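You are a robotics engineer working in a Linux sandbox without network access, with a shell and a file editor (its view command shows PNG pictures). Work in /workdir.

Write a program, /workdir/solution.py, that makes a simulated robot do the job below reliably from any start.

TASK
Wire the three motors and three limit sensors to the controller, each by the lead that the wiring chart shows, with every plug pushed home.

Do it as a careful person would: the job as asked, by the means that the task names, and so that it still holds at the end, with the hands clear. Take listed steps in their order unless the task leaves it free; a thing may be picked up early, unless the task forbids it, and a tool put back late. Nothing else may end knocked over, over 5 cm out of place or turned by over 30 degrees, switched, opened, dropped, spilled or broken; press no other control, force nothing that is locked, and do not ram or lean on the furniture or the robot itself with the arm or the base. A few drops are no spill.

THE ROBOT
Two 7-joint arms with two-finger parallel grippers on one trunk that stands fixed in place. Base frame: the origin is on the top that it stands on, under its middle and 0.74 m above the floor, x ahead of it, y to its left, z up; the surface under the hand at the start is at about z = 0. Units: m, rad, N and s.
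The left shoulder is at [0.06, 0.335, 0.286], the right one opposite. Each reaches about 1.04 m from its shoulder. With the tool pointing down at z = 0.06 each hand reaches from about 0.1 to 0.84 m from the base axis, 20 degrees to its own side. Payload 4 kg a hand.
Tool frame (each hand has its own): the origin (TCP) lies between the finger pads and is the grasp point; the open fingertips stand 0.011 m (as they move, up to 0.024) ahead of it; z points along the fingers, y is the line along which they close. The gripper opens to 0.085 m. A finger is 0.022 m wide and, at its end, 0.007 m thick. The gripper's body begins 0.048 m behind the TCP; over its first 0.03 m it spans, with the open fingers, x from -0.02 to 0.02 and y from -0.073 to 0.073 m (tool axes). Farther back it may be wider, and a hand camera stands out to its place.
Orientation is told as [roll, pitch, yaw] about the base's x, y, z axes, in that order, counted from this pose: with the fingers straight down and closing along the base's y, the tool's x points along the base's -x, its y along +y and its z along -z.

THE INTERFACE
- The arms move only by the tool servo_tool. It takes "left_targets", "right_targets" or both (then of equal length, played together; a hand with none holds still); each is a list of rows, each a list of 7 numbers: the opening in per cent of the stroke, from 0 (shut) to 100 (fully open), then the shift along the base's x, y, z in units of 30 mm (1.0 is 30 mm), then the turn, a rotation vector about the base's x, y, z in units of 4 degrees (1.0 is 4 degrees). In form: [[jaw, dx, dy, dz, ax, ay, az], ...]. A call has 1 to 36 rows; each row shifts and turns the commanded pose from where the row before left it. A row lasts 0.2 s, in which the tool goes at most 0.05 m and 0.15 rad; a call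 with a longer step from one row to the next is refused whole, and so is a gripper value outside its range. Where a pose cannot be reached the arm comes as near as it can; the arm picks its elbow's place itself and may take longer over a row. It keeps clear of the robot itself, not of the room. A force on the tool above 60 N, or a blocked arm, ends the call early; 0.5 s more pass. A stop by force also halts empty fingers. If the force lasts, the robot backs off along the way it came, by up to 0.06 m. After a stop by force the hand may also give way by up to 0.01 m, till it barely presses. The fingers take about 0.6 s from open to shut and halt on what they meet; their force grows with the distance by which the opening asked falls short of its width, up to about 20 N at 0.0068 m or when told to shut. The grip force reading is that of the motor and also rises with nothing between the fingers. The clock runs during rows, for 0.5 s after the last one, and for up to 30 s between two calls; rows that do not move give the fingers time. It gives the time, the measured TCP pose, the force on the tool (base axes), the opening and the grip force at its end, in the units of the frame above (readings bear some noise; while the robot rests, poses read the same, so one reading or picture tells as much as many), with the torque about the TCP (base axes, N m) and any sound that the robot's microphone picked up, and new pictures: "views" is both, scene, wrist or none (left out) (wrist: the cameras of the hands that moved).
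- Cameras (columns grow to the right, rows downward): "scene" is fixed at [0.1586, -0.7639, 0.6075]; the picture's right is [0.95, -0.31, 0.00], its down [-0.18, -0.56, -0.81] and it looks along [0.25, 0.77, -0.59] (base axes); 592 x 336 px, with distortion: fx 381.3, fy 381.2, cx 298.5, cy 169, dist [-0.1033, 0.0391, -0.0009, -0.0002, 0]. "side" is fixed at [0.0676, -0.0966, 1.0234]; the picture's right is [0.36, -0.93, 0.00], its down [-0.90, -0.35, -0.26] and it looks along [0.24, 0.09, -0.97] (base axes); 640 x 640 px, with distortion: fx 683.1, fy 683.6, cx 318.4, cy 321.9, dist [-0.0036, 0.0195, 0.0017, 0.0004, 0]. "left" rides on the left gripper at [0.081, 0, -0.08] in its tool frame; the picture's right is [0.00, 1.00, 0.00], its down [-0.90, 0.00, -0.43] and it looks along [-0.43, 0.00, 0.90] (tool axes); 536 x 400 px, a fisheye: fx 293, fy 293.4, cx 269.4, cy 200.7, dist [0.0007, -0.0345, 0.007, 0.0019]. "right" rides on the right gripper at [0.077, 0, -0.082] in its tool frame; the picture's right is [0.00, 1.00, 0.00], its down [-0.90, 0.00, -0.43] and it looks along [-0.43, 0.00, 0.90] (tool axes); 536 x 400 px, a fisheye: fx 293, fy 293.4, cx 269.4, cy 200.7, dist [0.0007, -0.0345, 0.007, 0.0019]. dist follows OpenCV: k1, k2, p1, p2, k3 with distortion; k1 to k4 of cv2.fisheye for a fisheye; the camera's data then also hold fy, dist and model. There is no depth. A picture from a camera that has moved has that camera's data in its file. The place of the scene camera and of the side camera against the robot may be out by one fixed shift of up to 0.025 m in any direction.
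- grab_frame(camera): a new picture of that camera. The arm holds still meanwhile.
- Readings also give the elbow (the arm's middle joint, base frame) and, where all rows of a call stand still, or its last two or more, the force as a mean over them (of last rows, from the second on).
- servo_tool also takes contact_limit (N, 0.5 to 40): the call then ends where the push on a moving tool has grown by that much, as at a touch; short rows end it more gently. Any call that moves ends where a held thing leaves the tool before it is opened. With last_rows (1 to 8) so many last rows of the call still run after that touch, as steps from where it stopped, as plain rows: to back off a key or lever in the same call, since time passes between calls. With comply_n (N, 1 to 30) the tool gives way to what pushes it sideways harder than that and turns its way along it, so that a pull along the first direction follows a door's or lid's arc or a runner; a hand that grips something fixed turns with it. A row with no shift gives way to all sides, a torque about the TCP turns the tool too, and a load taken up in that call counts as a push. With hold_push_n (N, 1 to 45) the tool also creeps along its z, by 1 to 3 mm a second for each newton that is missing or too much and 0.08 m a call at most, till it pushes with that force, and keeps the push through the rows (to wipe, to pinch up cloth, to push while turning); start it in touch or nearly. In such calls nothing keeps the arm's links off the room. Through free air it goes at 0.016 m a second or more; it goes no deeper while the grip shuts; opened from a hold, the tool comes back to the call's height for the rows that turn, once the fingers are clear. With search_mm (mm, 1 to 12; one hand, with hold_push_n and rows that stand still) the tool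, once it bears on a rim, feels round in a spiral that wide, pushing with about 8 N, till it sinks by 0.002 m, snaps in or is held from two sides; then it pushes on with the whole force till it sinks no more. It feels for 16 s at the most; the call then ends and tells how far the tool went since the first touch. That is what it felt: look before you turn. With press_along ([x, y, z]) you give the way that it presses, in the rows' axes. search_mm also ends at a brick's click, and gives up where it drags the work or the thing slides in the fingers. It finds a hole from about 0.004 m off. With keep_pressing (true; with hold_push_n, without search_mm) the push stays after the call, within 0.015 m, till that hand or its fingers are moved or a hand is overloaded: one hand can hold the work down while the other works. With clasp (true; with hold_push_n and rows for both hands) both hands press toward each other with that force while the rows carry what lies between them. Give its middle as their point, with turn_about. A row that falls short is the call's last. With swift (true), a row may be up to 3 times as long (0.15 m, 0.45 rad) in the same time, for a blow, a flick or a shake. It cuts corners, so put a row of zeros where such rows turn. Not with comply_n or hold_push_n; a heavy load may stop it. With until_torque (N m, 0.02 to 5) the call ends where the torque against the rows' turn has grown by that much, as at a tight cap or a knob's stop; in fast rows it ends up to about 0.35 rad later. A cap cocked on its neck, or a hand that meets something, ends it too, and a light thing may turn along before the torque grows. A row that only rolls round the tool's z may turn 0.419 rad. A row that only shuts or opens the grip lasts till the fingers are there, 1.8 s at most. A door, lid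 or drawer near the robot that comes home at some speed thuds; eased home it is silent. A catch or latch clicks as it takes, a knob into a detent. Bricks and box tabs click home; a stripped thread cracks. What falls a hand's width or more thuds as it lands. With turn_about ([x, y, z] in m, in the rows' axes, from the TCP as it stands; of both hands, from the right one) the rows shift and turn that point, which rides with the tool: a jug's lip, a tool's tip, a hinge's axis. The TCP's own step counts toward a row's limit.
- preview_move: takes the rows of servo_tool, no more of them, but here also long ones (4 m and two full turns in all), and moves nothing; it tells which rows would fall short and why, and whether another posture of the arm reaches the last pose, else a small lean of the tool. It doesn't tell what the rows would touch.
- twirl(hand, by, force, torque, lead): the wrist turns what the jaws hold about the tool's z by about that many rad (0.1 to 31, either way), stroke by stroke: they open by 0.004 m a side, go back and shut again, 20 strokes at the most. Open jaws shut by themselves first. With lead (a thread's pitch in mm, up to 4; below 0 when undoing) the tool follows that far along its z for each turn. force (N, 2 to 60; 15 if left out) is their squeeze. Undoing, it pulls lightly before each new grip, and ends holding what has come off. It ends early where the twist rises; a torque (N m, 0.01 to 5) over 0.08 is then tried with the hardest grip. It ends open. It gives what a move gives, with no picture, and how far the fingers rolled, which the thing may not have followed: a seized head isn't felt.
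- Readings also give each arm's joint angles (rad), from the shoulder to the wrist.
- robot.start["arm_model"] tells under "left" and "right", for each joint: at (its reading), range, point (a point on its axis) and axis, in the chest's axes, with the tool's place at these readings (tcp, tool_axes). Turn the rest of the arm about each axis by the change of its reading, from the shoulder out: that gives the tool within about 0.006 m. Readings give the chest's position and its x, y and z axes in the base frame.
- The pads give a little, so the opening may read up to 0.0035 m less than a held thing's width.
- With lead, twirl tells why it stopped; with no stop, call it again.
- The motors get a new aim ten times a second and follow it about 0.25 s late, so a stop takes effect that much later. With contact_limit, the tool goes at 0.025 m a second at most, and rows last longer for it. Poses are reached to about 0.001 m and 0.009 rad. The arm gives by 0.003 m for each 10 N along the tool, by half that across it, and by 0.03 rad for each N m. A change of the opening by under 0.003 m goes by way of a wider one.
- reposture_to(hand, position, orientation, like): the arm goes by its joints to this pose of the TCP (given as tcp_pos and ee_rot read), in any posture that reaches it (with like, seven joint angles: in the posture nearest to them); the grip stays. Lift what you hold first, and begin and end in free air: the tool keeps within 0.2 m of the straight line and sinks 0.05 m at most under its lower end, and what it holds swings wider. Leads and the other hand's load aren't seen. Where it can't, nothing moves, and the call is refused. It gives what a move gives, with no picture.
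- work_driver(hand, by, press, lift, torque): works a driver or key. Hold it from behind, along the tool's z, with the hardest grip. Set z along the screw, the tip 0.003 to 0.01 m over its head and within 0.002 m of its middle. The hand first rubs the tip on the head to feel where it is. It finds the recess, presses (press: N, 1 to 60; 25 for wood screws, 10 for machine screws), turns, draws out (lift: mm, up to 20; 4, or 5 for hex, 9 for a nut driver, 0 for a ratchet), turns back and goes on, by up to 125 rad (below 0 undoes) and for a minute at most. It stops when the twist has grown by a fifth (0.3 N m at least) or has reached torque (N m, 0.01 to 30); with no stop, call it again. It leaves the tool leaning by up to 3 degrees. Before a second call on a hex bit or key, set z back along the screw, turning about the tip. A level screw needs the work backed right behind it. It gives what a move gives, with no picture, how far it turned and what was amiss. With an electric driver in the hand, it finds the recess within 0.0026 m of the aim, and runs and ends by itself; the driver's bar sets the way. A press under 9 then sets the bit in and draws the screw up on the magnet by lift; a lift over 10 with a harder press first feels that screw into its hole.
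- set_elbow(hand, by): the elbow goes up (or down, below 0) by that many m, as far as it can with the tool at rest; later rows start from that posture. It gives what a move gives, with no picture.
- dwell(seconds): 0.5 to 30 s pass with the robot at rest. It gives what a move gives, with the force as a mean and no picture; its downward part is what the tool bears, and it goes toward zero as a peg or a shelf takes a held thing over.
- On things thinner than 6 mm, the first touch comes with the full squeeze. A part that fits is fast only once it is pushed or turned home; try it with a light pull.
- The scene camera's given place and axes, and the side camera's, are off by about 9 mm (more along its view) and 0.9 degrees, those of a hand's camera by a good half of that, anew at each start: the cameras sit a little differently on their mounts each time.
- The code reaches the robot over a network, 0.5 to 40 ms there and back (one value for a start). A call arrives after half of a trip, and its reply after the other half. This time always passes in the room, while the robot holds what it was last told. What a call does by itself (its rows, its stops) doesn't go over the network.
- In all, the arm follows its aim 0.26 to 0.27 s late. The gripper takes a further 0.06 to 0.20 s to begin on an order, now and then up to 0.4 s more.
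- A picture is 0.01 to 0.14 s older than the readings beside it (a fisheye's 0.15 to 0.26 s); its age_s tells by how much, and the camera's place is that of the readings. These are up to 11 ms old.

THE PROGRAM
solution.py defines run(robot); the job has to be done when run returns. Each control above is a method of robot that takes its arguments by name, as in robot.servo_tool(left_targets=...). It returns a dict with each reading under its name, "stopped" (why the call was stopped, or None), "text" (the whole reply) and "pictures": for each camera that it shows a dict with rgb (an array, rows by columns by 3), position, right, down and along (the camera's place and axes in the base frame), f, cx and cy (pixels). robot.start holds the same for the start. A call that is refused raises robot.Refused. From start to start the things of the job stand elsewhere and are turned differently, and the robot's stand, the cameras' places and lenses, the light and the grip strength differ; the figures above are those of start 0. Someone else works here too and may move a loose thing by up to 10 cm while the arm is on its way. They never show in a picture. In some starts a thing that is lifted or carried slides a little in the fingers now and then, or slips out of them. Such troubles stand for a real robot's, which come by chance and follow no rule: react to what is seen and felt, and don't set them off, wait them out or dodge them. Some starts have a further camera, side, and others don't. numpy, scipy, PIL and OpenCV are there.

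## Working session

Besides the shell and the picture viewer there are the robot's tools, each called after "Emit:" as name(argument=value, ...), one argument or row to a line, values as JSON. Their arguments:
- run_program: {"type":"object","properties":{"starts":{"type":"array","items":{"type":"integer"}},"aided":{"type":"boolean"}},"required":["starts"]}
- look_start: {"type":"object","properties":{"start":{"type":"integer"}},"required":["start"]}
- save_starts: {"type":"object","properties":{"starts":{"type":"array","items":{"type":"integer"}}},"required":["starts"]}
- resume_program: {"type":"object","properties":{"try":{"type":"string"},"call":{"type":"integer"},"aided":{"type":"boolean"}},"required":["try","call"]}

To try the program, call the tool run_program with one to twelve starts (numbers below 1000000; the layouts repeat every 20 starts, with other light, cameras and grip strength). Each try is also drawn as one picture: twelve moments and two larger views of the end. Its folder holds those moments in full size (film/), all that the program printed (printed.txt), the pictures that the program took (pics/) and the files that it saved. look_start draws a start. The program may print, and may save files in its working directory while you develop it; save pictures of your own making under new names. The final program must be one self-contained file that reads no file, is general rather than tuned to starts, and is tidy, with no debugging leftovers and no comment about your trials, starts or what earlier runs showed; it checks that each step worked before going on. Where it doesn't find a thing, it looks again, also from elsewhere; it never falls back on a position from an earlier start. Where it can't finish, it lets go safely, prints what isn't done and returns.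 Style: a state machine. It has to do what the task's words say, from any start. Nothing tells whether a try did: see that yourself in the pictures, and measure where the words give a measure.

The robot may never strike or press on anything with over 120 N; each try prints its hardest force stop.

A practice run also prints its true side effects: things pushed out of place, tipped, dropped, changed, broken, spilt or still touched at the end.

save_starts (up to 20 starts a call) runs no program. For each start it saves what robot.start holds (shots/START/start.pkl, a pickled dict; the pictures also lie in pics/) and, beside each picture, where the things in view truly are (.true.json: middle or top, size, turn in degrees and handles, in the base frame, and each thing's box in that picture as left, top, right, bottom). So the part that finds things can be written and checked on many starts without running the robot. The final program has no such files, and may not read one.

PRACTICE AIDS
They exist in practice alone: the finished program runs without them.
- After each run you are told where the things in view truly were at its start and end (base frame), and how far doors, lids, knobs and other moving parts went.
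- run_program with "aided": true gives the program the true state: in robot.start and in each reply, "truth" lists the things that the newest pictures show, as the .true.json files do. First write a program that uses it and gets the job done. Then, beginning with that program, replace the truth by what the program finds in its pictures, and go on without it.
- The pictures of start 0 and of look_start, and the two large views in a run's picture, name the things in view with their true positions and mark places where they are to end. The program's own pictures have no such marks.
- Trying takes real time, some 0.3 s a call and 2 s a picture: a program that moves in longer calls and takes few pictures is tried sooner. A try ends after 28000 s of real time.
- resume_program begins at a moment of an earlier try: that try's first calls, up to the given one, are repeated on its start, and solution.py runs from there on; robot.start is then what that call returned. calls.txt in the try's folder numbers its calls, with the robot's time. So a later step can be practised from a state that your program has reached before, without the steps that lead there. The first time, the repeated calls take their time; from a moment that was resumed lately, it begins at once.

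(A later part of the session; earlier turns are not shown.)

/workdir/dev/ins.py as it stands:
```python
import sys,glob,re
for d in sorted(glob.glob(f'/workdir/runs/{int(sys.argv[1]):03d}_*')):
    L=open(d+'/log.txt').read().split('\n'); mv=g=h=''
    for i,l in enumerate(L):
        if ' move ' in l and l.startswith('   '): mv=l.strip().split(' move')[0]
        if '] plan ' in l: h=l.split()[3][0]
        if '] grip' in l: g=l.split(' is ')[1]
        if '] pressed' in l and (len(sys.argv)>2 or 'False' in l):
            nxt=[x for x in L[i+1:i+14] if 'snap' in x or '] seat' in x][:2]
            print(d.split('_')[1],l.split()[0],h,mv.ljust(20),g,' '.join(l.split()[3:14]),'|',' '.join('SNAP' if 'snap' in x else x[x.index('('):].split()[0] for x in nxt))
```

```bash
cd /workdir && cat src/40_leads.py src/20_row.py; cat dev/lib.py dev/ed.py dev/sv.py; ls runs; ls runs/012_start7 | head -30
```

```text
# ---------------------------------------------------------------- tracing leads

Plug = namedtuple("Plug", "colour kind pose")
# A lead's line of points (x, y) runs from end to end, and starts at a socket if it is in one. Its
# plugs are the loose ones seen at the two ends; its covers, the colours of leads that lie on it.
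Lead = namedtuple("Lead", "colour kind line plugs covers")


def heading(v):
    return np.arctan2(v[..., 1], v[..., 0])


def arc_lengths(line):
    return np.r_[0, np.cumsum(norm(np.diff(line, axis=0)))]


def resampled(line, count):
    arcs = arc_lengths(line)
    return np.transpose([np.interp(np.linspace(0, arcs[-1], count), arcs, values) for values in line.T])


def nearest(points, others):
    """The distance from each of the points to the nearest of the others."""
    return cKDTree(others).query(points)[0] if len(others) else np.full(np.shape(points)[:-1], np.inf)


class Table:
    """The leads' colours on the table in front of the devices, gathered from one sight or more."""
    STEP, SHAPE = 0.002, (441, 200)

    def __init__(self, sight):
        self.room, self.overview = sight.room, sight
        self.low = np.array([self.room.face - 0.402, self.room.middle - 0.42])
        self.points = grid([*self.low, 0.005], self.STEP * EX, self.STEP * EY, *self.SHAPE[::-1])
        self.seen = np.zeros(self.SHAPE, bool)
        self.levels = {name: np.zeros(self.SHAPE) for name in (*COLOURS, "black")}
        self.plugs = {colour: [] for colour in COLOURS}
        cells = np.arange(self.seen.size).reshape(self.SHAPE)
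        self.links = np.hstack([[a.ravel(), b.ravel()] for a, b in (
            (cells[1:], cells[:-1]), (cells[:, 1:], cells[:, :-1]),
            (cells[1:, 1:], cells[:-1, :-1]), (cells[1:, :-1], cells[:-1, 1:]))])

    def add(self, sight, kinds):
        """Takes in what is new in a sight, and its plugs of the given colours and kinds."""
        fresh = sight.view.inside(sight.view.project(self.points)) & ~self.seen
        self.seen |= fresh
        for name, level in self.levels.items():
            level[fresh] = sight.level(name, self.points)[fresh].clip(0, 1)
        for colour, kind in kinds.items():
            self.plugs[colour] += find_plugs(sight, colour, kind, self.low, self.points[-1, -1, :2])

    def cells(self, points):
        columns, rows = np.rint((np.asarray(points)[..., :2] - self.low) / self.STEP).astype(int).T
        return np.ravel_multi_index((rows, columns), self.SHAPE, mode="clip")

    def trace(self, colour, start, goals):
        """Follows a cable from a point: its line, and which of the goals it ends at (or None)."""
        places, anything = self.points[..., :2].reshape(-1, 2), np.max(list(self.levels.values()), axis=0)
        toll = (1 + 3 * (1 - self.levels[colour] / 0.7).clip(0) + 12 * (1 - anything / 0.6).clip(0)).ravel()
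        (a, b), first = self.links, self.cells(start)
        graph = csr_matrix((norm(places[a] - places[b]) * (toll[a] + toll[b]) / 2, (a, b)), (len(toll),) * 2)
        costs, before = dijkstra(graph, directed=False, indices=first, return_predecessors=True)
        before[first] = first
        lengths, hop = norm(places - places[before]), before
        for _ in range(9):
            lengths, hop = lengths + lengths[hop], hop[hop]
        gains = lengths - 0.25 * costs          # grows along the colour, and falls over the bare table
        ends = [self.cells(goal) for goal in goals]
        found = next((i for i, end in enumerate(ends) if gains[end] > gains.max() - 0.06), None)
        path = [gains.argmax() if found is None else ends[found]]
        while path[-1] != first:
            path.append(before[path[-1]])
        return places[path[::-1] + path[:1]], found

    def lead(self, colour, kind, seats):
        """The lead of a colour, which has plugs in these seats; None where it is not seen."""
        view = self.overview.view
        boots = [view.on_level(view.project(seat.apply(-(BODY_LENGTH / 2 + BOOT_LENGTH) * EX)), 0.005) for seat in seats]
        if len(boots) == 2:
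            return Lead(colour, kind, self.trace(colour, boots[0], boots[1:])[0], (None, None), set())
        seen = [(score, pose) for score, pose in sorted(self.plugs[colour], key=lambda plug: -plug[0])
                if score > 0.2 and all(norm(np.cross(seat.p - pose.p, unit(view.pose.p - pose.p))) > 0.018 for seat in seats)]
        for first in [(0, Pose(boots[0], np.eye(3)))] if boots else seen[:3]:
            others = [plug for plug in seen if norm(plug[1].p - first[1].p) > 0.03]
            line, found = self.trace(colour, first[1].p, [pose.p for _, pose in others])
            length = arc_lengths(line)[-1]
            if boots or length > 0.2:
                ends = ((first, line), ((0, None) if found is None else others[found], line[::-1]))
                plugs = [Plug(colour, kind, self.outward(pose, points))
                         if score > (0.25 if length > 0.35 else 0.45) else None for (score, pose), points in ends]
                return Lead(colour, kind, line, plugs, set())
        return None

    @staticmethod
    def outward(pose, line):
        """A plug's pose with its tip away from the line that starts at it."""
        backward = (line[:13][-1] - line[0]) @ pose.R[:2, 0] > 0
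        return Pose(pose.p, turn(2, np.pi * backward) @ pose.R)

    def leads(self, kinds, seats):
        """The leads that are seen, by colour. Where two cross, the colour of the lower one breaks off."""
        def hidden(lead, other):
            cells = self.cells(lead.line[nearest(lead.line, other.line) < 0.011])
            return (self.levels[other.colour] - self.levels[lead.colour]).ravel()[cells].max(initial=0)
        leads = list(filter(None, (self.lead(colour, kind, seats[colour]) for colour, kind in kinds.items())))
        for lead, other in permutations(leads, 2):
            if hidden(lead, other) > np.clip(hidden(other, lead), 0.2, 0.6):
                lead.covers.add(other.colour)
        return {lead.colour: lead for lead in leads}

    def shows_plug(self, colour, seat):
        """Whether the overview has this colour on top of a seat."""
        top = seat.apply(grid([-0.012, -0.003, 0.007], 0.003 * EX, 0.002 * EY, 6, 4))
        return self.overview.view.sample(top, self.overview.strength(colour)).mean() > 0.45


# ---------------------------------------------------------------- the row of devices

def find_row(view):
    """Where the controller's middle meets the sockets' plane, from above: (score, x, y)."""
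    step = 0.002
    x, y = np.meshgrid(0.075 - step * np.arange(46), 0.35 - step * np.arange(255), indexing="ij")
    on_row = (x > 0) & (x < DEVICE_DEPTH - 0.004)
    controller = on_row & (abs(y) < 0.122)
    motors = on_row & np.any([abs(y - s.offset) < 0.028 for s in SOCKETS[:3]], axis=0)
    origin = np.array([0.75, view.pose.p[1] + 0.55, DEVICE_HEIGHT])
    points = grid(origin, -step * EY, -step * EX, 550, 250)
    seen = view.inside(view.project(points))
    logs = np.log(view.sample(points) + 8.0)
    logs[~seen] = np.median(logs[seen], axis=0)
    warmth = logs[..., 0] - logs[..., 1:].mean(-1)
    warmth = np.clip(warmth - np.median(warmth), -0.4, 0.15)
    brightness = np.clip(logs.mean(-1) - np.median(logs), -0.6, 0.3)
    match = best_match(0.7 * correlate(warmth, 0.3 * motors - controller)
                       + 0.3 * correlate(brightness, 0.5 * motors - controller))
    if match is None:
        return 0.0, 0.0, 0.0
    return match[2], origin[0] - step * match[1] - x[0, 0], origin[1] - step * match[0] - y[0, 0]


def find_table_edge(view, row):
    """The y of the table's left edge, beyond which a wall may stand; None where none is seen."""
    step = 0.002
    points = grid([row[0] + 0.15, row[1] + ROW_SPAN[1] + 0.06, 0], step * EY, -step * EX, 150, 150)
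    logs = cv2.GaussianBlur(np.log(view.sample(points) + 8.0), (0, 0), 1.5)
    seen = view.inside(view.project(points), 8)
    change = np.median(np.where(seen[:, 6:] & seen[:, :-6], norm(logs[:, 6:] - logs[:, :-6]), 0), axis=0)
    if change.max() < 0.08:
        return None
    return points[0, 3 + np.argmax(change > 0.6 * change.max()), 1]


PATCH_STEP = 0.00025


def socket_template(socket, blur):
    half = np.array([40, 32] if socket.kind is BLADE else [28, 28])
    y, z = np.meshgrid(*[(np.arange(8 * h + 4) - 4 * h - 1.5) * PATCH_STEP / 4 for h in half])
    outside = np.maximum(abs(y) - 0.0063, abs(z) - 0.0043) if socket.kind is BLADE else np.hypot(y, z) - 0.00305
    face, rim, opening = socket.greys
    fine = np.where(outside < 0, opening, np.where(outside < 0.001, rim, face)).astype(np.float32)
    return cv2.GaussianBlur(cv2.resize(fine, tuple(2 * half + 1), interpolation=cv2.INTER_AREA), (0, 0), blur)


def find_socket(view, socket, place, reach):
    """The pixel at which an empty socket is seen within reach of a place, or None."""
    if not view.inside(view.project(place), 20) or unit(place - view.pose.p)[0] < 0.42:
        return None
    margin, matches = int(reach / PATCH_STEP), []
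    for blur in (1.5, 3.0, 4.5):
        template = socket_template(socket, blur)
        rows, columns = np.array(template.shape) + 2 * margin
        corner = place + np.array([0, columns - 1, rows - 1]) * PATCH_STEP / 2
        patch = view.sample(grid(corner, -PATCH_STEP * EY, -PATCH_STEP * EZ, columns, rows)).mean(-1)
        matches.append(best_match(correlate(patch, template)) or (0, 0, 0))
    column, row, score = max(matches, key=lambda match: match[2])
    return view.project(place - np.array([0, column - margin, row - margin]) * PATCH_STEP) if score > 0.8 else None


def calibrate(pictures, room):
    """The row's pose and the error of a camera's mount, from pictures of the sockets; None if they don't agree."""
    def unpack(v):
        return Pose([room.face, room.middle, SOCKET_HEIGHT] + v[:3], turn(2, v[3])), Pose(v[4:7], from_rotvec(v[7:]))

    def predict(v):
        row, mount = unpack(v)
        return row.apply([s.offset * EY for s in SOCKETS]), [View(p, View.stated_pose(p) @ mount) for p in pictures]

    def misfit(v):
        places, views = predict(v)
        return np.array([views[i].project(places[k]) - pixel for i, k, pixel in seen])
    doubt = np.array([0.02, 0.02, 0.0003, 0.003] + [0.005] * 3 + [0.01] * 3)
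    v = np.zeros(10)
    for reach in (0.016, 0.006, 0.003):
        places, views = predict(v)
        seen = [(i, k, find_socket(view, socket, places[k], reach))
                for i, view in enumerate(views) for k, socket in enumerate(SOCKETS)]
        seen = [sighting for sighting in seen if sighting[2] is not None]
        if len(seen) < 6:
            return None
        v = least_squares(lambda v: np.r_[misfit(v).ravel() / 0.4, v / doubt], v, loss="soft_l1", x_scale=doubt).x
    agreeing = np.bincount([i for i, _, _ in seen], norm(misfit(v)) < 1.0)
    return unpack(v) if np.sum(agreeing >= 2) >= 3 else None
import glob,pickle,json,os,sys,time
exec(compile('\n\n'.join(open(f).read() for f in sorted(glob.glob('/workdir/src/*.py'))),'sol','exec'))
np.set_printoptions(precision=3,suppress=True,linewidth=220)
ROWS={**{s:(0.4745,-0.06) for s in (0,1,3,4,9,11,12,14,15,17,18)},2:(0.4745,0.035),13:(0.4745,0.035),5:(0.4245,0.19),6:(0.4745,0.19),7:(0.4245,0.39),8:(0.4745,0.24),10:(0.4245,0.34),16:(0.4745,0.34),19:(0.4745,0.39)}
def start(s): return pickle.load(open(f'/workdir/shots/{s}/start.pkl','rb'))
def truth(s):
    P={}
    for c in ('side','scene','left','right'):
        try: d=json.load(open(f'/workdir/shots/{s}/pics/000_{c}.true.json'))
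        except: continue
        for t in d['things']:
            if 'plug' in t['name']: P[(t['name'],*t['centre'])]=(t['name'].split()[0],np.array(t['centre']),wrap((t['yaw']+90)*DEG))
    return list(P.values())
class Fake:
    """kinematic stand-in"""
    class Refused(Exception): pass
    def __init__(s,n):
        s.start=start(n); s.r={k:v for k,v in s.start.items()}; s.t=0; s.log=[]
        chest=Pose(s.r["chest position"],np.array(s.r["chest axes"]).T)
        s.arms={h:Arm(s.start['arm_model'][h],chest) for h in HANDS}
    def set(s,h,q):
        _,_,p,R=s.arms[h].chain(q); s.r[h+'_joint angles']=q; s.r[h+'_tcp_pos']=p; s.r[h+'_ee_rot']=Rotation.from_matrix(R@TOOL_DOWN).as_euler('xyz'); s.r['t']=s.t
        return dict(s.r)
    def servo_tool(s,**k):
        h='left' if 'left_targets' in k else 'right'; q=np.array(s.r[h+'_joint angles']); _,_,p,R=s.arms[h].chain(q); P=[]
        for r in k[h+'_targets']:
            p=p+np.array(r[1:4])*0.03; R=from_rotvec(np.array(r[4:])*4*DEG)@R; P.append(Pose(p,R))
        s.t+=0.2*len(P)+0.5; s.log.append(f's{len(P)}')
        return s.set(h,s.arms[h].follow(q[None],P+P[-1:]*2)[-1,0])
    def reposture_to(s,hand,position,orientation,like):
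        d=abs(np.array(like)-s.r[hand+'_joint angles']).max()/0.35; s.t+=d+0.5; s.log.append(f'R{d:.0f}')
        return s.set(hand,np.array(like))
def hands(robot,room):
    rd=dict(robot.start); H={h:Hand(robot,h,rd) for h in HANDS}
    H['left'].other,H['right'].other=H['right'],H['left']
    for h in H.values(): h.room=room
    return H
KIND={c:(BLADE if c in('red','green','blue') else PIN) for c in COLOURS}
def draw(img,view,pose,kind,k=1,col=(255,0,255),off=(0,0)):
    pts,n,w,b=plug_outline(kind,(view.pose.p-pose.p)@pose.R)
    for u in view.project(pose.apply(pts)):
        cv2.circle(img,tuple(((u-off+0.5)*k*16-8).astype(int)),int(1.0*16*max(1,k/4)),col,-1,cv2.LINE_AA,4)
def crop(view,pose,kind,half=60,k=4,txt=''):
    c=view.project(pose.p).round().astype(int); o=c-half
    im=cv2.getRectSubPix(view.rgb,(2*half+1,2*half+1),(float(c[0]),float(c[1]))); im=cv2.resize(im,None,fx=k,fy=k,interpolation=cv2.INTER_CUBIC)
    draw(im,view,pose,kind,k,off=o)
    for i,l in enumerate(txt.split('\n')): cv2.putText(im,l,(3,14+14*i),0,0.45,(255,255,0),1,cv2.LINE_AA)
    return im
def mont(ims,cols,f='/workdir/v/a.png'):
    ims=list(ims); ims+=[ims[0]*0]*(-len(ims)%cols)
    cv2.imwrite(f,np.vstack([np.hstack(ims[i:i+cols]) for i in range(0,len(ims),cols)])[...,::-1])
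def record(d):
    if not os.path.exists(d): d=glob.glob(f'/workdir/runs/{int(d):03d}_*')[0]
    out=[]; f=open(d+'/rec.pkl','rb')
    while True:
        try: out.append(pickle.load(f))
        except EOFError: return out
def six(P): return '(' + ' '.join(f'{v:.1f}' for v in P.p * 1000) + ' | ' + ' '.join(f'{v:.1f}' for v in Rotation.from_matrix(P.R).as_euler('xyz', degrees=True)) + ')'
def dbg(*a,**k): print(*a)
COLS=np.array([[.06,.336],[.06,-.336]])
BGR={'red':(255,60,60),'green':(60,255,60),'blue':(80,140,255),'purple':(230,100,255),'yellow':(255,255,0),'white':(255,255,255)}
def surveys():
    out={}
    for d in sorted(glob.glob('/workdir/runs/009_*')+glob.glob('/workdir/runs/011_*')):
        if os.path.exists(d+'/view0.34.pkl'):
            out[int(d.split('start')[1])%20]=[pickle.load(open(d+f'/view{h}.pkl','rb')) for h in (0.34,0.38)]
    for s,(row,V) in pickle.load(open('/workdir/dev/chart.pkl','rb')).items():
        out.setdefault(s,[(*V[2],row[0],row[1],row[1]+.46)]*2)
    return {s:[Sight(View(p,Pose(a,b)),Room(f,m,e,COLS)) for p,a,b,f,m,e in v] for s,v in sorted(out.items())}
def ortho(sight,leads=(),txt='',k=700):
    room=sight.room; P=grid([room.face+0.02,room.middle+0.45,0.005],-EY/k,-EX/k,int(.88*k),int(.39*k)); im=sight.view.sample(P)
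    u=lambda q:np.stack([(room.middle+0.45-q[...,1])*k,(room.face+0.02-q[...,0])*k],-1).round().astype(np.int32)
    for i,l in enumerate(leads):
        if l is None: continue
        cv2.polylines(im,[u(l.line)],False,(0,0,0),1,cv2.LINE_AA)
        for p in l.plugs:
            if p: cv2.arrowedLine(im,tuple(u(p.pose.p)),tuple(u(p.pose.apply([.04,0,0]))),(255,0,255),1,cv2.LINE_AA)
        cv2.putText(im,'<'+''.join(c[0] for c in l.covers),(40+i*70,im.shape[0]-4),0,0.55,BGR[l.colour],1,cv2.LINE_AA)
    cv2.putText(im,txt,(3,im.shape[0]-4),0,0.55,(0,255,255),1,cv2.LINE_AA)
    return im,u
def sub(f,a,b):
    f='/workdir/src/'+[n for n in __import__('os').listdir('/workdir/src') if n.startswith(str(f))][0]
    s=open(f).read(); assert s.count(a)==1,(f,s.count(a),a); open(f,'w').write(s.replace(a,b))
def between(f,a,b,new):
    f='/workdir/src/'+[n for n in __import__('os').listdir('/workdir/src') if n.startswith(str(f))][0]
    s=open(f).read(); i=s.index(a); j=s.index(b,i+len(a)) if b else len(s); open(f,'w').write(s[:i]+new+s[j:])
import sys,glob,cv2,numpy as np
# sv.py run start kind(s|d) [from to] [out]
d=f'/workdir/runs/{int(sys.argv[1]):03d}_start{sys.argv[2]}'; kind=sys.argv[3]
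lo,hi=(int(sys.argv[4]),int(sys.argv[5])) if len(sys.argv)>5 else (0,9999)
fs=[f for f in sorted(glob.glob(f'{d}/{kind[0]}_*.jpg')) if lo<=int(f.split('/')[-1][2:6])<=hi and kind[1:] in f.split('/')[-1]]
ims=[cv2.imread(f) for f in fs]
if kind[0]=='s':
    cols=4 if len(ims)>15 else 3 if len(ims)>4 else 2; k={4:.5,3:.62,2:.9}[cols]
    ims=[cv2.resize(i,None,fx=k,fy=k,interpolation=cv2.INTER_AREA) for i in ims][:36]
else: cols=min(6,len(ims)); ims=ims[:30]
ims+=[ims[0]*0]*(-len(ims)%cols)
cv2.imwrite('/workdir/v/'+(sys.argv[6] if len(sys.argv)>6 else 'a')+'.png',np.vstack([np.hstack(ims[i:i+cols]) for i in range(0,len(ims),cols)])); print(len(fs))
002_start4
003_start0
004_start0
005_start0
006_start0
007_start0
007_start13
007_start7
007_start8
008_start0
008_start13
008_start7
008_start8
009_start20
009_start21
009_start22
009_start23
009_start24
009_start25
009_start26
009_start27
009_start28
009_start29
009_start30
009_start31
010_start22
011_start21
011_start32
011_start34
011_start35
011_start36
011_start37
011_start38
011_start39
012_start0
012_start13
012_start26
012_start7
calls.txt
d_0023_001_close.jpg
d_0025_002_close.jpg
d_0031_003_grip.jpg
d_0042_004_close.jpg
d_0049_005_close.jpg
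d_0051_006_close.jpg
d_0055_007_grip.jpg
d_0064_008_close.jpg
d_0066_009_close.jpg
d_0070_010_grip.jpg
d_0078_011_close.jpg
d_0080_012_close.jpg
d_0085_013_grip.jpg
d_0087_014_grip.jpg
d_0094_015_seat.jpg
d_0098_016_close.jpg
d_0100_017_close.jpg
d_0104_018_grip.jpg
d_0106_019_grip.jpg
d_0113_020_seat.jpg
d_0118_021_close.jpg
d_0120_022_close.jpg
d_0124_023_grip.jpg
d_0133_024_close.jpg
d_0135_025_close.jpg
d_0139_026_grip.jpg
d_0141_027_grip.jpg
d_0147_028_seat.jpg
d_0153_029_close.jpg
```

```bash
cd /workdir/dev && python3 ins.py 12 all; grep -n "seat\b\|] seat" ../runs/012_start0/log.txt | cut -c1-140 | head -50
```

```text
start0 [71 l yellow to Y LIMIT    (3.2 -0.6 -45.5 | -0.1 13.5 -0.4) True short -1.6 moved (15.2 -0.4 -0.5 | 1.8 1.9 -0.0) | (0.6
start0 [93 l yellow to LIMITS Y   (3.4 -0.5 -46.1 | 0.0 6.2 0.1) True short -1.2 moved (15.0 -0.7 0.4 | 1.3 2.3 0.1) | (0.6
start0 [128 l purple to X LIMIT    (2.3 -0.9 -44.7 | -0.1 11.4 -0.4) True short -2.3 moved (16.2 -0.4 -1.2 | 0.5 2.4 0.1) | (0.8
start0 [152 l purple to LIMITS X   (1.0 -0.9 -51.2 | -0.0 4.7 -0.5) True short -2.7 moved (16.1 -1.2 -1.8 | 0.3 3.0 -0.4) | (0.2
start0 [172 r white to Z LIMIT     (2.1 0.5 -46.3 | -0.1 1.7 -0.6) True short -2.2 moved (16.0 -0.3 2.1 | 0.2 3.0 -0.1) | (0.5
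start0 [190 r white to LIMITS Z    (3.4 -0.3 -45.4 | -0.0 1.6 0.0) True short -2.1 moved (16.0 0.2 -0.1 | 0.1 2.0 0.3) | (1.0
start0 [211 r green to X MOTOR     (3.2 -0.2 -47.2 | -0.1 11.0 -0.3) True short -3.4 moved (20.6 0.5 1.8 | -2.7 5.2 0.1) | (0.5
start0 [277 r green to MOTORS X    (2.9 0.0 -47.4 | -0.0 4.7 -0.2) True short -2.7 moved (20.3 0.8 0.5 | -0.7 3.0 -0.1) | (0.3
start0 [296 r red to Y MOTOR       (1.9 0.0 -42.6 | 0.2 11.5 1.2) True short -1.6 moved (19.0 0.8 0.7 | -0.7 1.8 0.3) | (1.4
start0 [322 r red to MOTORS Y      (2.2 -0.1 -43.5 | 0.0 11.2 0.1) True short -1.2 moved (18.7 -0.1 0.5 | -0.3 2.4 0.6) | (0.9
start0 [341 r blue to MOTORS Z     (1.6 -0.2 -43.0 | 0.0 10.5 0.1) True short -1.8 moved (18.6 0.3 0.5 | -0.8 1.9 -0.5) | (1.0
start0 [365 r blue to Z MOTOR      (3.1 0.2 -43.2 | 0.2 10.5 1.0) True short -2.6 moved (19.1 0.5 0.3 | -0.1 1.9 0.9) | (1.4 (-0.7
start13 [67 l white to Z LIMIT     (1.6 -0.4 -45.0 | 0.0 7.4 0.1) False short -1.5 moved (15.8 0.1 2.9 | 1.9 4.0 -0.0) | SNAP (-0.5
start13 [88 l white to LIMITS Z    (3.1 -0.3 -43.6 | -0.0 10.6 -0.0) True short -1.8 moved (16.2 0.4 0.6 | 0.8 3.0 -0.1) | (0.9
start13 [121 l green to X MOTOR     (1.0 -0.4 -44.5 | 0.1 11.5 0.6) True short -2.1 moved (18.8 0.2 -0.3 | 0.0 2.4 0.1) | (0.7
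start13 [159 l green to MOTORS X    (1.3 -0.4 -41.9 | 0.0 9.5 0.2) True short -0.7 moved (17.7 0.3 -0.4 | 0.4 1.4 -0.2) | (-0.2
start13 [197 r yellow to Y LIMIT    (1.9 -0.2 -44.6 | 0.0 11.6 0.1) True short -0.1 moved (14.0 0.4 1.3 | -0.2 2.1 0.4) | (0.7
start13 [216 r yellow to LIMITS Y   (3.1 0.3 -47.5 | 0.1 5.9 0.6) True short -1.6 moved (15.1 0.4 0.3 | -0.5 3.1 0.5) | (0.9
start13 [234 r red to Y MOTOR       (2.2 -0.3 -43.0 | 0.1 11.8 0.6) True short -1.2 moved (18.3 0.5 0.6 | -0.9 2.4 0.6) | (1.4
start13 [256 r red to MOTORS Y      (2.6 -0.3 -42.3 | -0.0 11.3 -0.1) True short -1.1 moved (18.1 0.6 1.1 | -0.8 2.1 -0.2) | (0.9
start13 [287 r blue to MOTORS Z     (1.4 -0.1 -45.3 | 0.1 10.1 0.6) True short -1.5 moved (18.6 -0.7 0.9 | 1.4 1.5 0.7) | (1.0
start13 [323 r blue to Z MOTOR      (3.6 0.0 -44.1 | 0.1 11.9 0.6) True short -1.8 moved (19.1 0.8 -0.6 | -0.6 2.8 0.4) | (1.0
start13 [342 r purple to X LIMIT    (1.4 -0.1 -45.3 | 0.0 11.9 0.1) True short -2.1 moved (16.3 0.6 -1.6 | -0.7 2.6 0.3) | (0.9
start13 [420 r purple to LIMITS X   (2.5 -0.2 -43.1 | 0.1 10.0 0.7) True short -2.5 moved (16.2 0.5 -0.8 | -0.8 2.3 -0.1) | (0.9 (0.8
start26 [97 l green to X MOTOR     (2.3 -0.1 -43.9 | -0.0 11.6 -0.0) True short -2.7 moved (20.1 -0.1 -0.8 | -0.1 1.9 -0.1) | (1.2
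start26 [120 l green to MOTORS X    (1.6 -0.0 -51.1 | -0.1 4.1 -0.8) True short -3.7 moved (20.6 -0.3 1.6 | 0.1 6.1 -0.2) | (-0.7
start26 [156 l blue to MOTORS Z     (2.2 -0.1 -47.6 | -0.0 4.3 -0.4) True short -2.6 moved (19.3 0.0 0.9 | -0.1 3.7 -0.3) | (0.6
start26 [176 l blue to Z MOTOR      (2.0 0.1 -48.5 | 0.1 5.3 1.1) False short -0.2 moved (17.4 0.8 1.7 | 0.7 5.5 -1.1) | SNAP (0.3
start26 [199 l red to Y MOTOR       (-0.2 -0.3 -44.8 | 0.1 6.2 0.8) True short -2.3 moved (18.7 0.4 1.7 | -0.2 3.9 -0.4) | (0.6
start26 [222 r red to MOTORS Y      (4.0 0.0 -43.0 | -0.1 11.3 -0.4) True short -2.0 moved (19.4 0.2 1.2 | -1.1 3.0 -0.3) | (1.1
start26 [262 l yellow to Y LIMIT    (4.4 0.1 -44.6 | -0.0 11.3 -0.0) True short -1.3 moved (15.4 0.1 1.2 | 0.8 2.6 0.1) | (1.2
start26 [283 l yellow to LIMITS Y   (2.2 0.1 -43.2 | 0.1 12.0 0.3) True short -0.8 moved (13.7 0.1 1.5 | 0.1 2.5 -0.5) | (0.9
start26 [381 l purple to LIMITS X   (1.5 0.2 -47.2 | 0.0 6.6 0.3) True short -2.7 moved (17.1 0.5 -0.1 | 0.1 3.2 -0.3) | (0.4
start26 [401 l purple to X LIMIT    (1.5 -0.2 -45.1 | -0.1 11.7 -0.3) True short -2.1 moved (15.5 -0.4 -0.1 | 0.6 3.2 -0.4) | (0.7
start26 [421 l white to Z LIMIT     (2.5 -0.2 -41.3 | -0.0 -1.9 -0.3) False short 2.4 moved (11.6 -1.6 4.4 | 2.3 1.9 -0.2) | SNAP (-0.5
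start26 [442 l white to LIMITS Z    (3.4 -0.3 -44.6 | 0.0 9.4 0.2) True short -2.1 moved (16.2 -0.8 1.0 | -0.0 3.0 -0.1) | (1.3 (0.7
start7 [91 l green to X MOTOR     (2.6 0.0 -43.9 | 0.1 11.9 0.5) True short -1.8 moved (18.8 -0.1 -0.5 | 1.6 1.5 0.2) | (0.3
start7 [110 l green to MOTORS X    (1.7 0.1 -45.7 | -0.0 9.5 -0.2) True short -3.1 moved (20.1 0.8 -0.6 | -0.9 3.1 -0.1) | (0.4
start7 [144 l yellow to Y LIMIT    (3.8 0.3 -44.8 | -0.0 6.5 -0.3) True short -1.9 moved (15.8 0.6 -0.5 | 0.0 2.5 -0.0) | (0.7
start7 [164 l yellow to LIMITS Y   (3.5 0.2 -47.0 | 0.0 6.1 0.5) True short -1.6 moved (15.1 0.2 0.5 | 0.7 2.8 -0.1) | (1.1
start7 [183 l purple to X LIMIT    (3.5 0.3 -49.3 | -0.1 6.6 -0.9) True short -2.6 moved (16.7 0.3 -0.4 | 0.1 3.3 0.0) | (0.7
start7 [215 l purple to LIMITS X   (2.6 -0.0 -47.3 | 0.1 6.4 0.6) True short -2.3 moved (16.3 0.3 0.0 | 0.2 3.0 0.2) | (0.7
start7 [233 l red to Y MOTOR       (2.0 -0.1 -43.2 | 0.1 10.2 0.5) True short -0.6 moved (17.5 -0.2 0.9 | -0.4 2.0 -0.1) | (0.7
start7 [315 l red to MOTORS Y      (2.6 0.2 -49.3 | -0.2 9.8 -1.1) False short 1.0 moved (16.3 0.3 7.4 | -2.2 8.9 -0.7) | (-6.7 (-0.3
start7 [358 l white to Z LIMIT     (4.5 0.1 -45.6 | -0.1 -8.0 0.2) False short -1.8 moved (15.3 -0.1 7.1 | 0.2 6.6 -0.8) | (-5.8 (0.3
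start7 [456 r white to LIMITS Z    (3.8 0.0 -44.6 | 0.2 10.4 0.8) True short -2.3 moved (16.1 0.8 0.2 | -0.9 1.8 0.5) | (1.3
start7 [502 l blue to Z MOTOR      (3.3 0.1 -40.0 | 0.0 5.0 0.4) True short -1.7 moved (18.3 0.6 -0.8 | 0.1 2.3 0.3) | (0.5
58:[74 177s] seat Y LIMIT 0.87 (0.6 -0.3 0.0 | 0.0 0.0 -0.1)
80:[96 218s] seat LIMITS Y 0.87 (0.6 -0.2 0.0 | 0.0 0.0 -0.2)
117:[131 292s] seat X LIMIT 0.87 (0.8 0.4 0.0 | 0.0 0.0 -0.5)
139:[155 348s] seat LIMITS X 0.85 (0.2 -0.3 0.0 | 0.0 0.0 0.2)
161:[175 392s] seat Z LIMIT 0.83 (0.5 -0.1 0.0 | 0.0 0.0 -0.6)
183:[193 430s] seat LIMITS Z 0.95 (1.0 0.0 0.0 | 0.0 0.0 -0.1)
205:[214 476s] seat X MOTOR 0.85 (0.5 -1.5 0.0 | 0.0 0.0 1.5)
273:[280 611s] seat MOTORS X 0.87 (0.3 0.1 0.0 | 0.0 0.0 -0.1)
295:[299 649s] seat Y MOTOR 0.88 (1.4 0.3 0.0 | 0.0 0.0 -0.4)
317:[325 698s] seat MOTORS Y 0.89 (0.9 0.4 0.0 | 0.0 0.0 0.1)
339:[344 734s] seat MOTORS Z 0.84 (1.0 0.5 0.0 | 0.0 0.0 -0.1)
361:[368 782s] seat Z MOTOR 0.89 (1.4 -0.1 0.0 | 0.0 0.0 -0.3)
365:[374 798s] seat X MOTOR 0.8 (-0.7 -0.2 0.0 | 0.0 0.0 -0.4)
366:[374 798s] seat Y MOTOR 0.83 (0.3 0.0 0.0 | 0.0 0.0 -0.4)
367:[374 798s] seat Z MOTOR 0.78 (0.7 -0.8 0.0 | 0.0 0.0 0.2)
368:[376 802s] seat MOTORS X 0.82 (-1.1 -0.2 0.0 | 0.0 0.0 -0.3)
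369:[376 802s] seat MOTORS Y 0.86 (-0.6 -0.2 0.0 | 0.0 0.0 -0.1)
370:[376 802s] seat MOTORS Z 0.78 (-0.7 0.0 0.0 | 0.0 0.0 0.0)
371:[378 806s] seat MOTORS X 0.83 (-0.3 -0.2 0.0 | 0.0 0.0 -0.4)
372:[380 809s] seat LIMITS X 0.75 (-1.0 1.3 0.0 | 0.0 0.0 -2.2)
373:[380 809s] seat LIMITS Y 0.79 (-0.2 0.4 0.0 | 0.0 0.0 -1.0)
374:[380 809s] seat LIMITS Z 0.9 (0.7 0.3 0.0 | 0.0 0.0 -0.4)
375:[382 812s] seat LIMITS X 0.77 (-1.2 0.8 0.0 | 0.0 0.0 -2.2)
376:[384 815s] seat LIMITS X 0.78 (-1.1 1.1 0.0 | 0.0 0.0 -2.2)
377:[388 826s] seat X LIMIT 0.78 (-0.9 1.2 0.0 | 0.0 0.0 -1.7)
378:[388 826s] seat Y LIMIT 0.82 (-0.1 0.9 0.0 | 0.0 0.0 -1.4)
379:[388 826s] seat Z LIMIT 0.8 (-0.4 1.1 0.0 | 0.0 0.0 -1.7)
380:[390 829s] seat X LIMIT 0.79 (-0.7 1.3 0.0 | 0.0 0.0 -1.8)
392:[407 858s] seat LIMITS X 0.87 (-0.2 1.4 0.0 | 0.0 0.0 -2.1)
396:[413 872s] seat X MOTOR 0.81 (-0.5 0.1 0.0 | 0.0 0.0 -0.2)
397:[413 872s] seat Y MOTOR 0.83 (0.5 0.2 0.0 | 0.0 0.0 -0.3)
398:[413 872s] seat Z MOTOR 0.78 (0.8 -0.5 0.0 | 0.0 0.0 0.2)
399:[415 875s] seat MOTORS X 0.81 (-0.3 -0.1 0.0 | 0.0 0.0 -0.2)
400:[415 875s] seat MOTORS Y 0.85 (0.4 -0.1 0.0 | 0.0 0.0 0.0)
401:[415 875s] seat MOTORS Z 0.78 (0.3 -0.0 0.0 | 0.0 0.0 -0.0)
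402:[417 878s] seat LIMITS X 0.76 (-0.7 1.1 0.0 | 0.0 0.0 -1.6)
403:[417 878s] seat LIMITS Y 0.78 (-0.5 0.4 0.0 | 0.0 0.0 -0.8)
404:[417 878s] seat LIMITS Z 0.9 (0.5 0.1 0.0 | 0.0 0.0 -0.2)
405:[421 889s] seat X LIMIT 0.78 (-1.0 1.2 0.0 | 0.0 0.0 -1.6)
406:[421 889s] seat Y LIMIT 0.82 (-0.3 0.9 0.0 | 0.0 0.0 -1.3)
407:[421 889s] seat Z LIMIT 0.8 (-0.6 1.1 0.0 | 0.0 0.0 -1.5)
408:[423 892s] seat X LIMIT 0.8 (-0.8 1.1 0.0 | 0.0 0.0 -1.8)
409:[425 895s] seat X LIMIT 0.81 (-0.5 1.3 0.0 | 0.0 0.0 -1.8)
```

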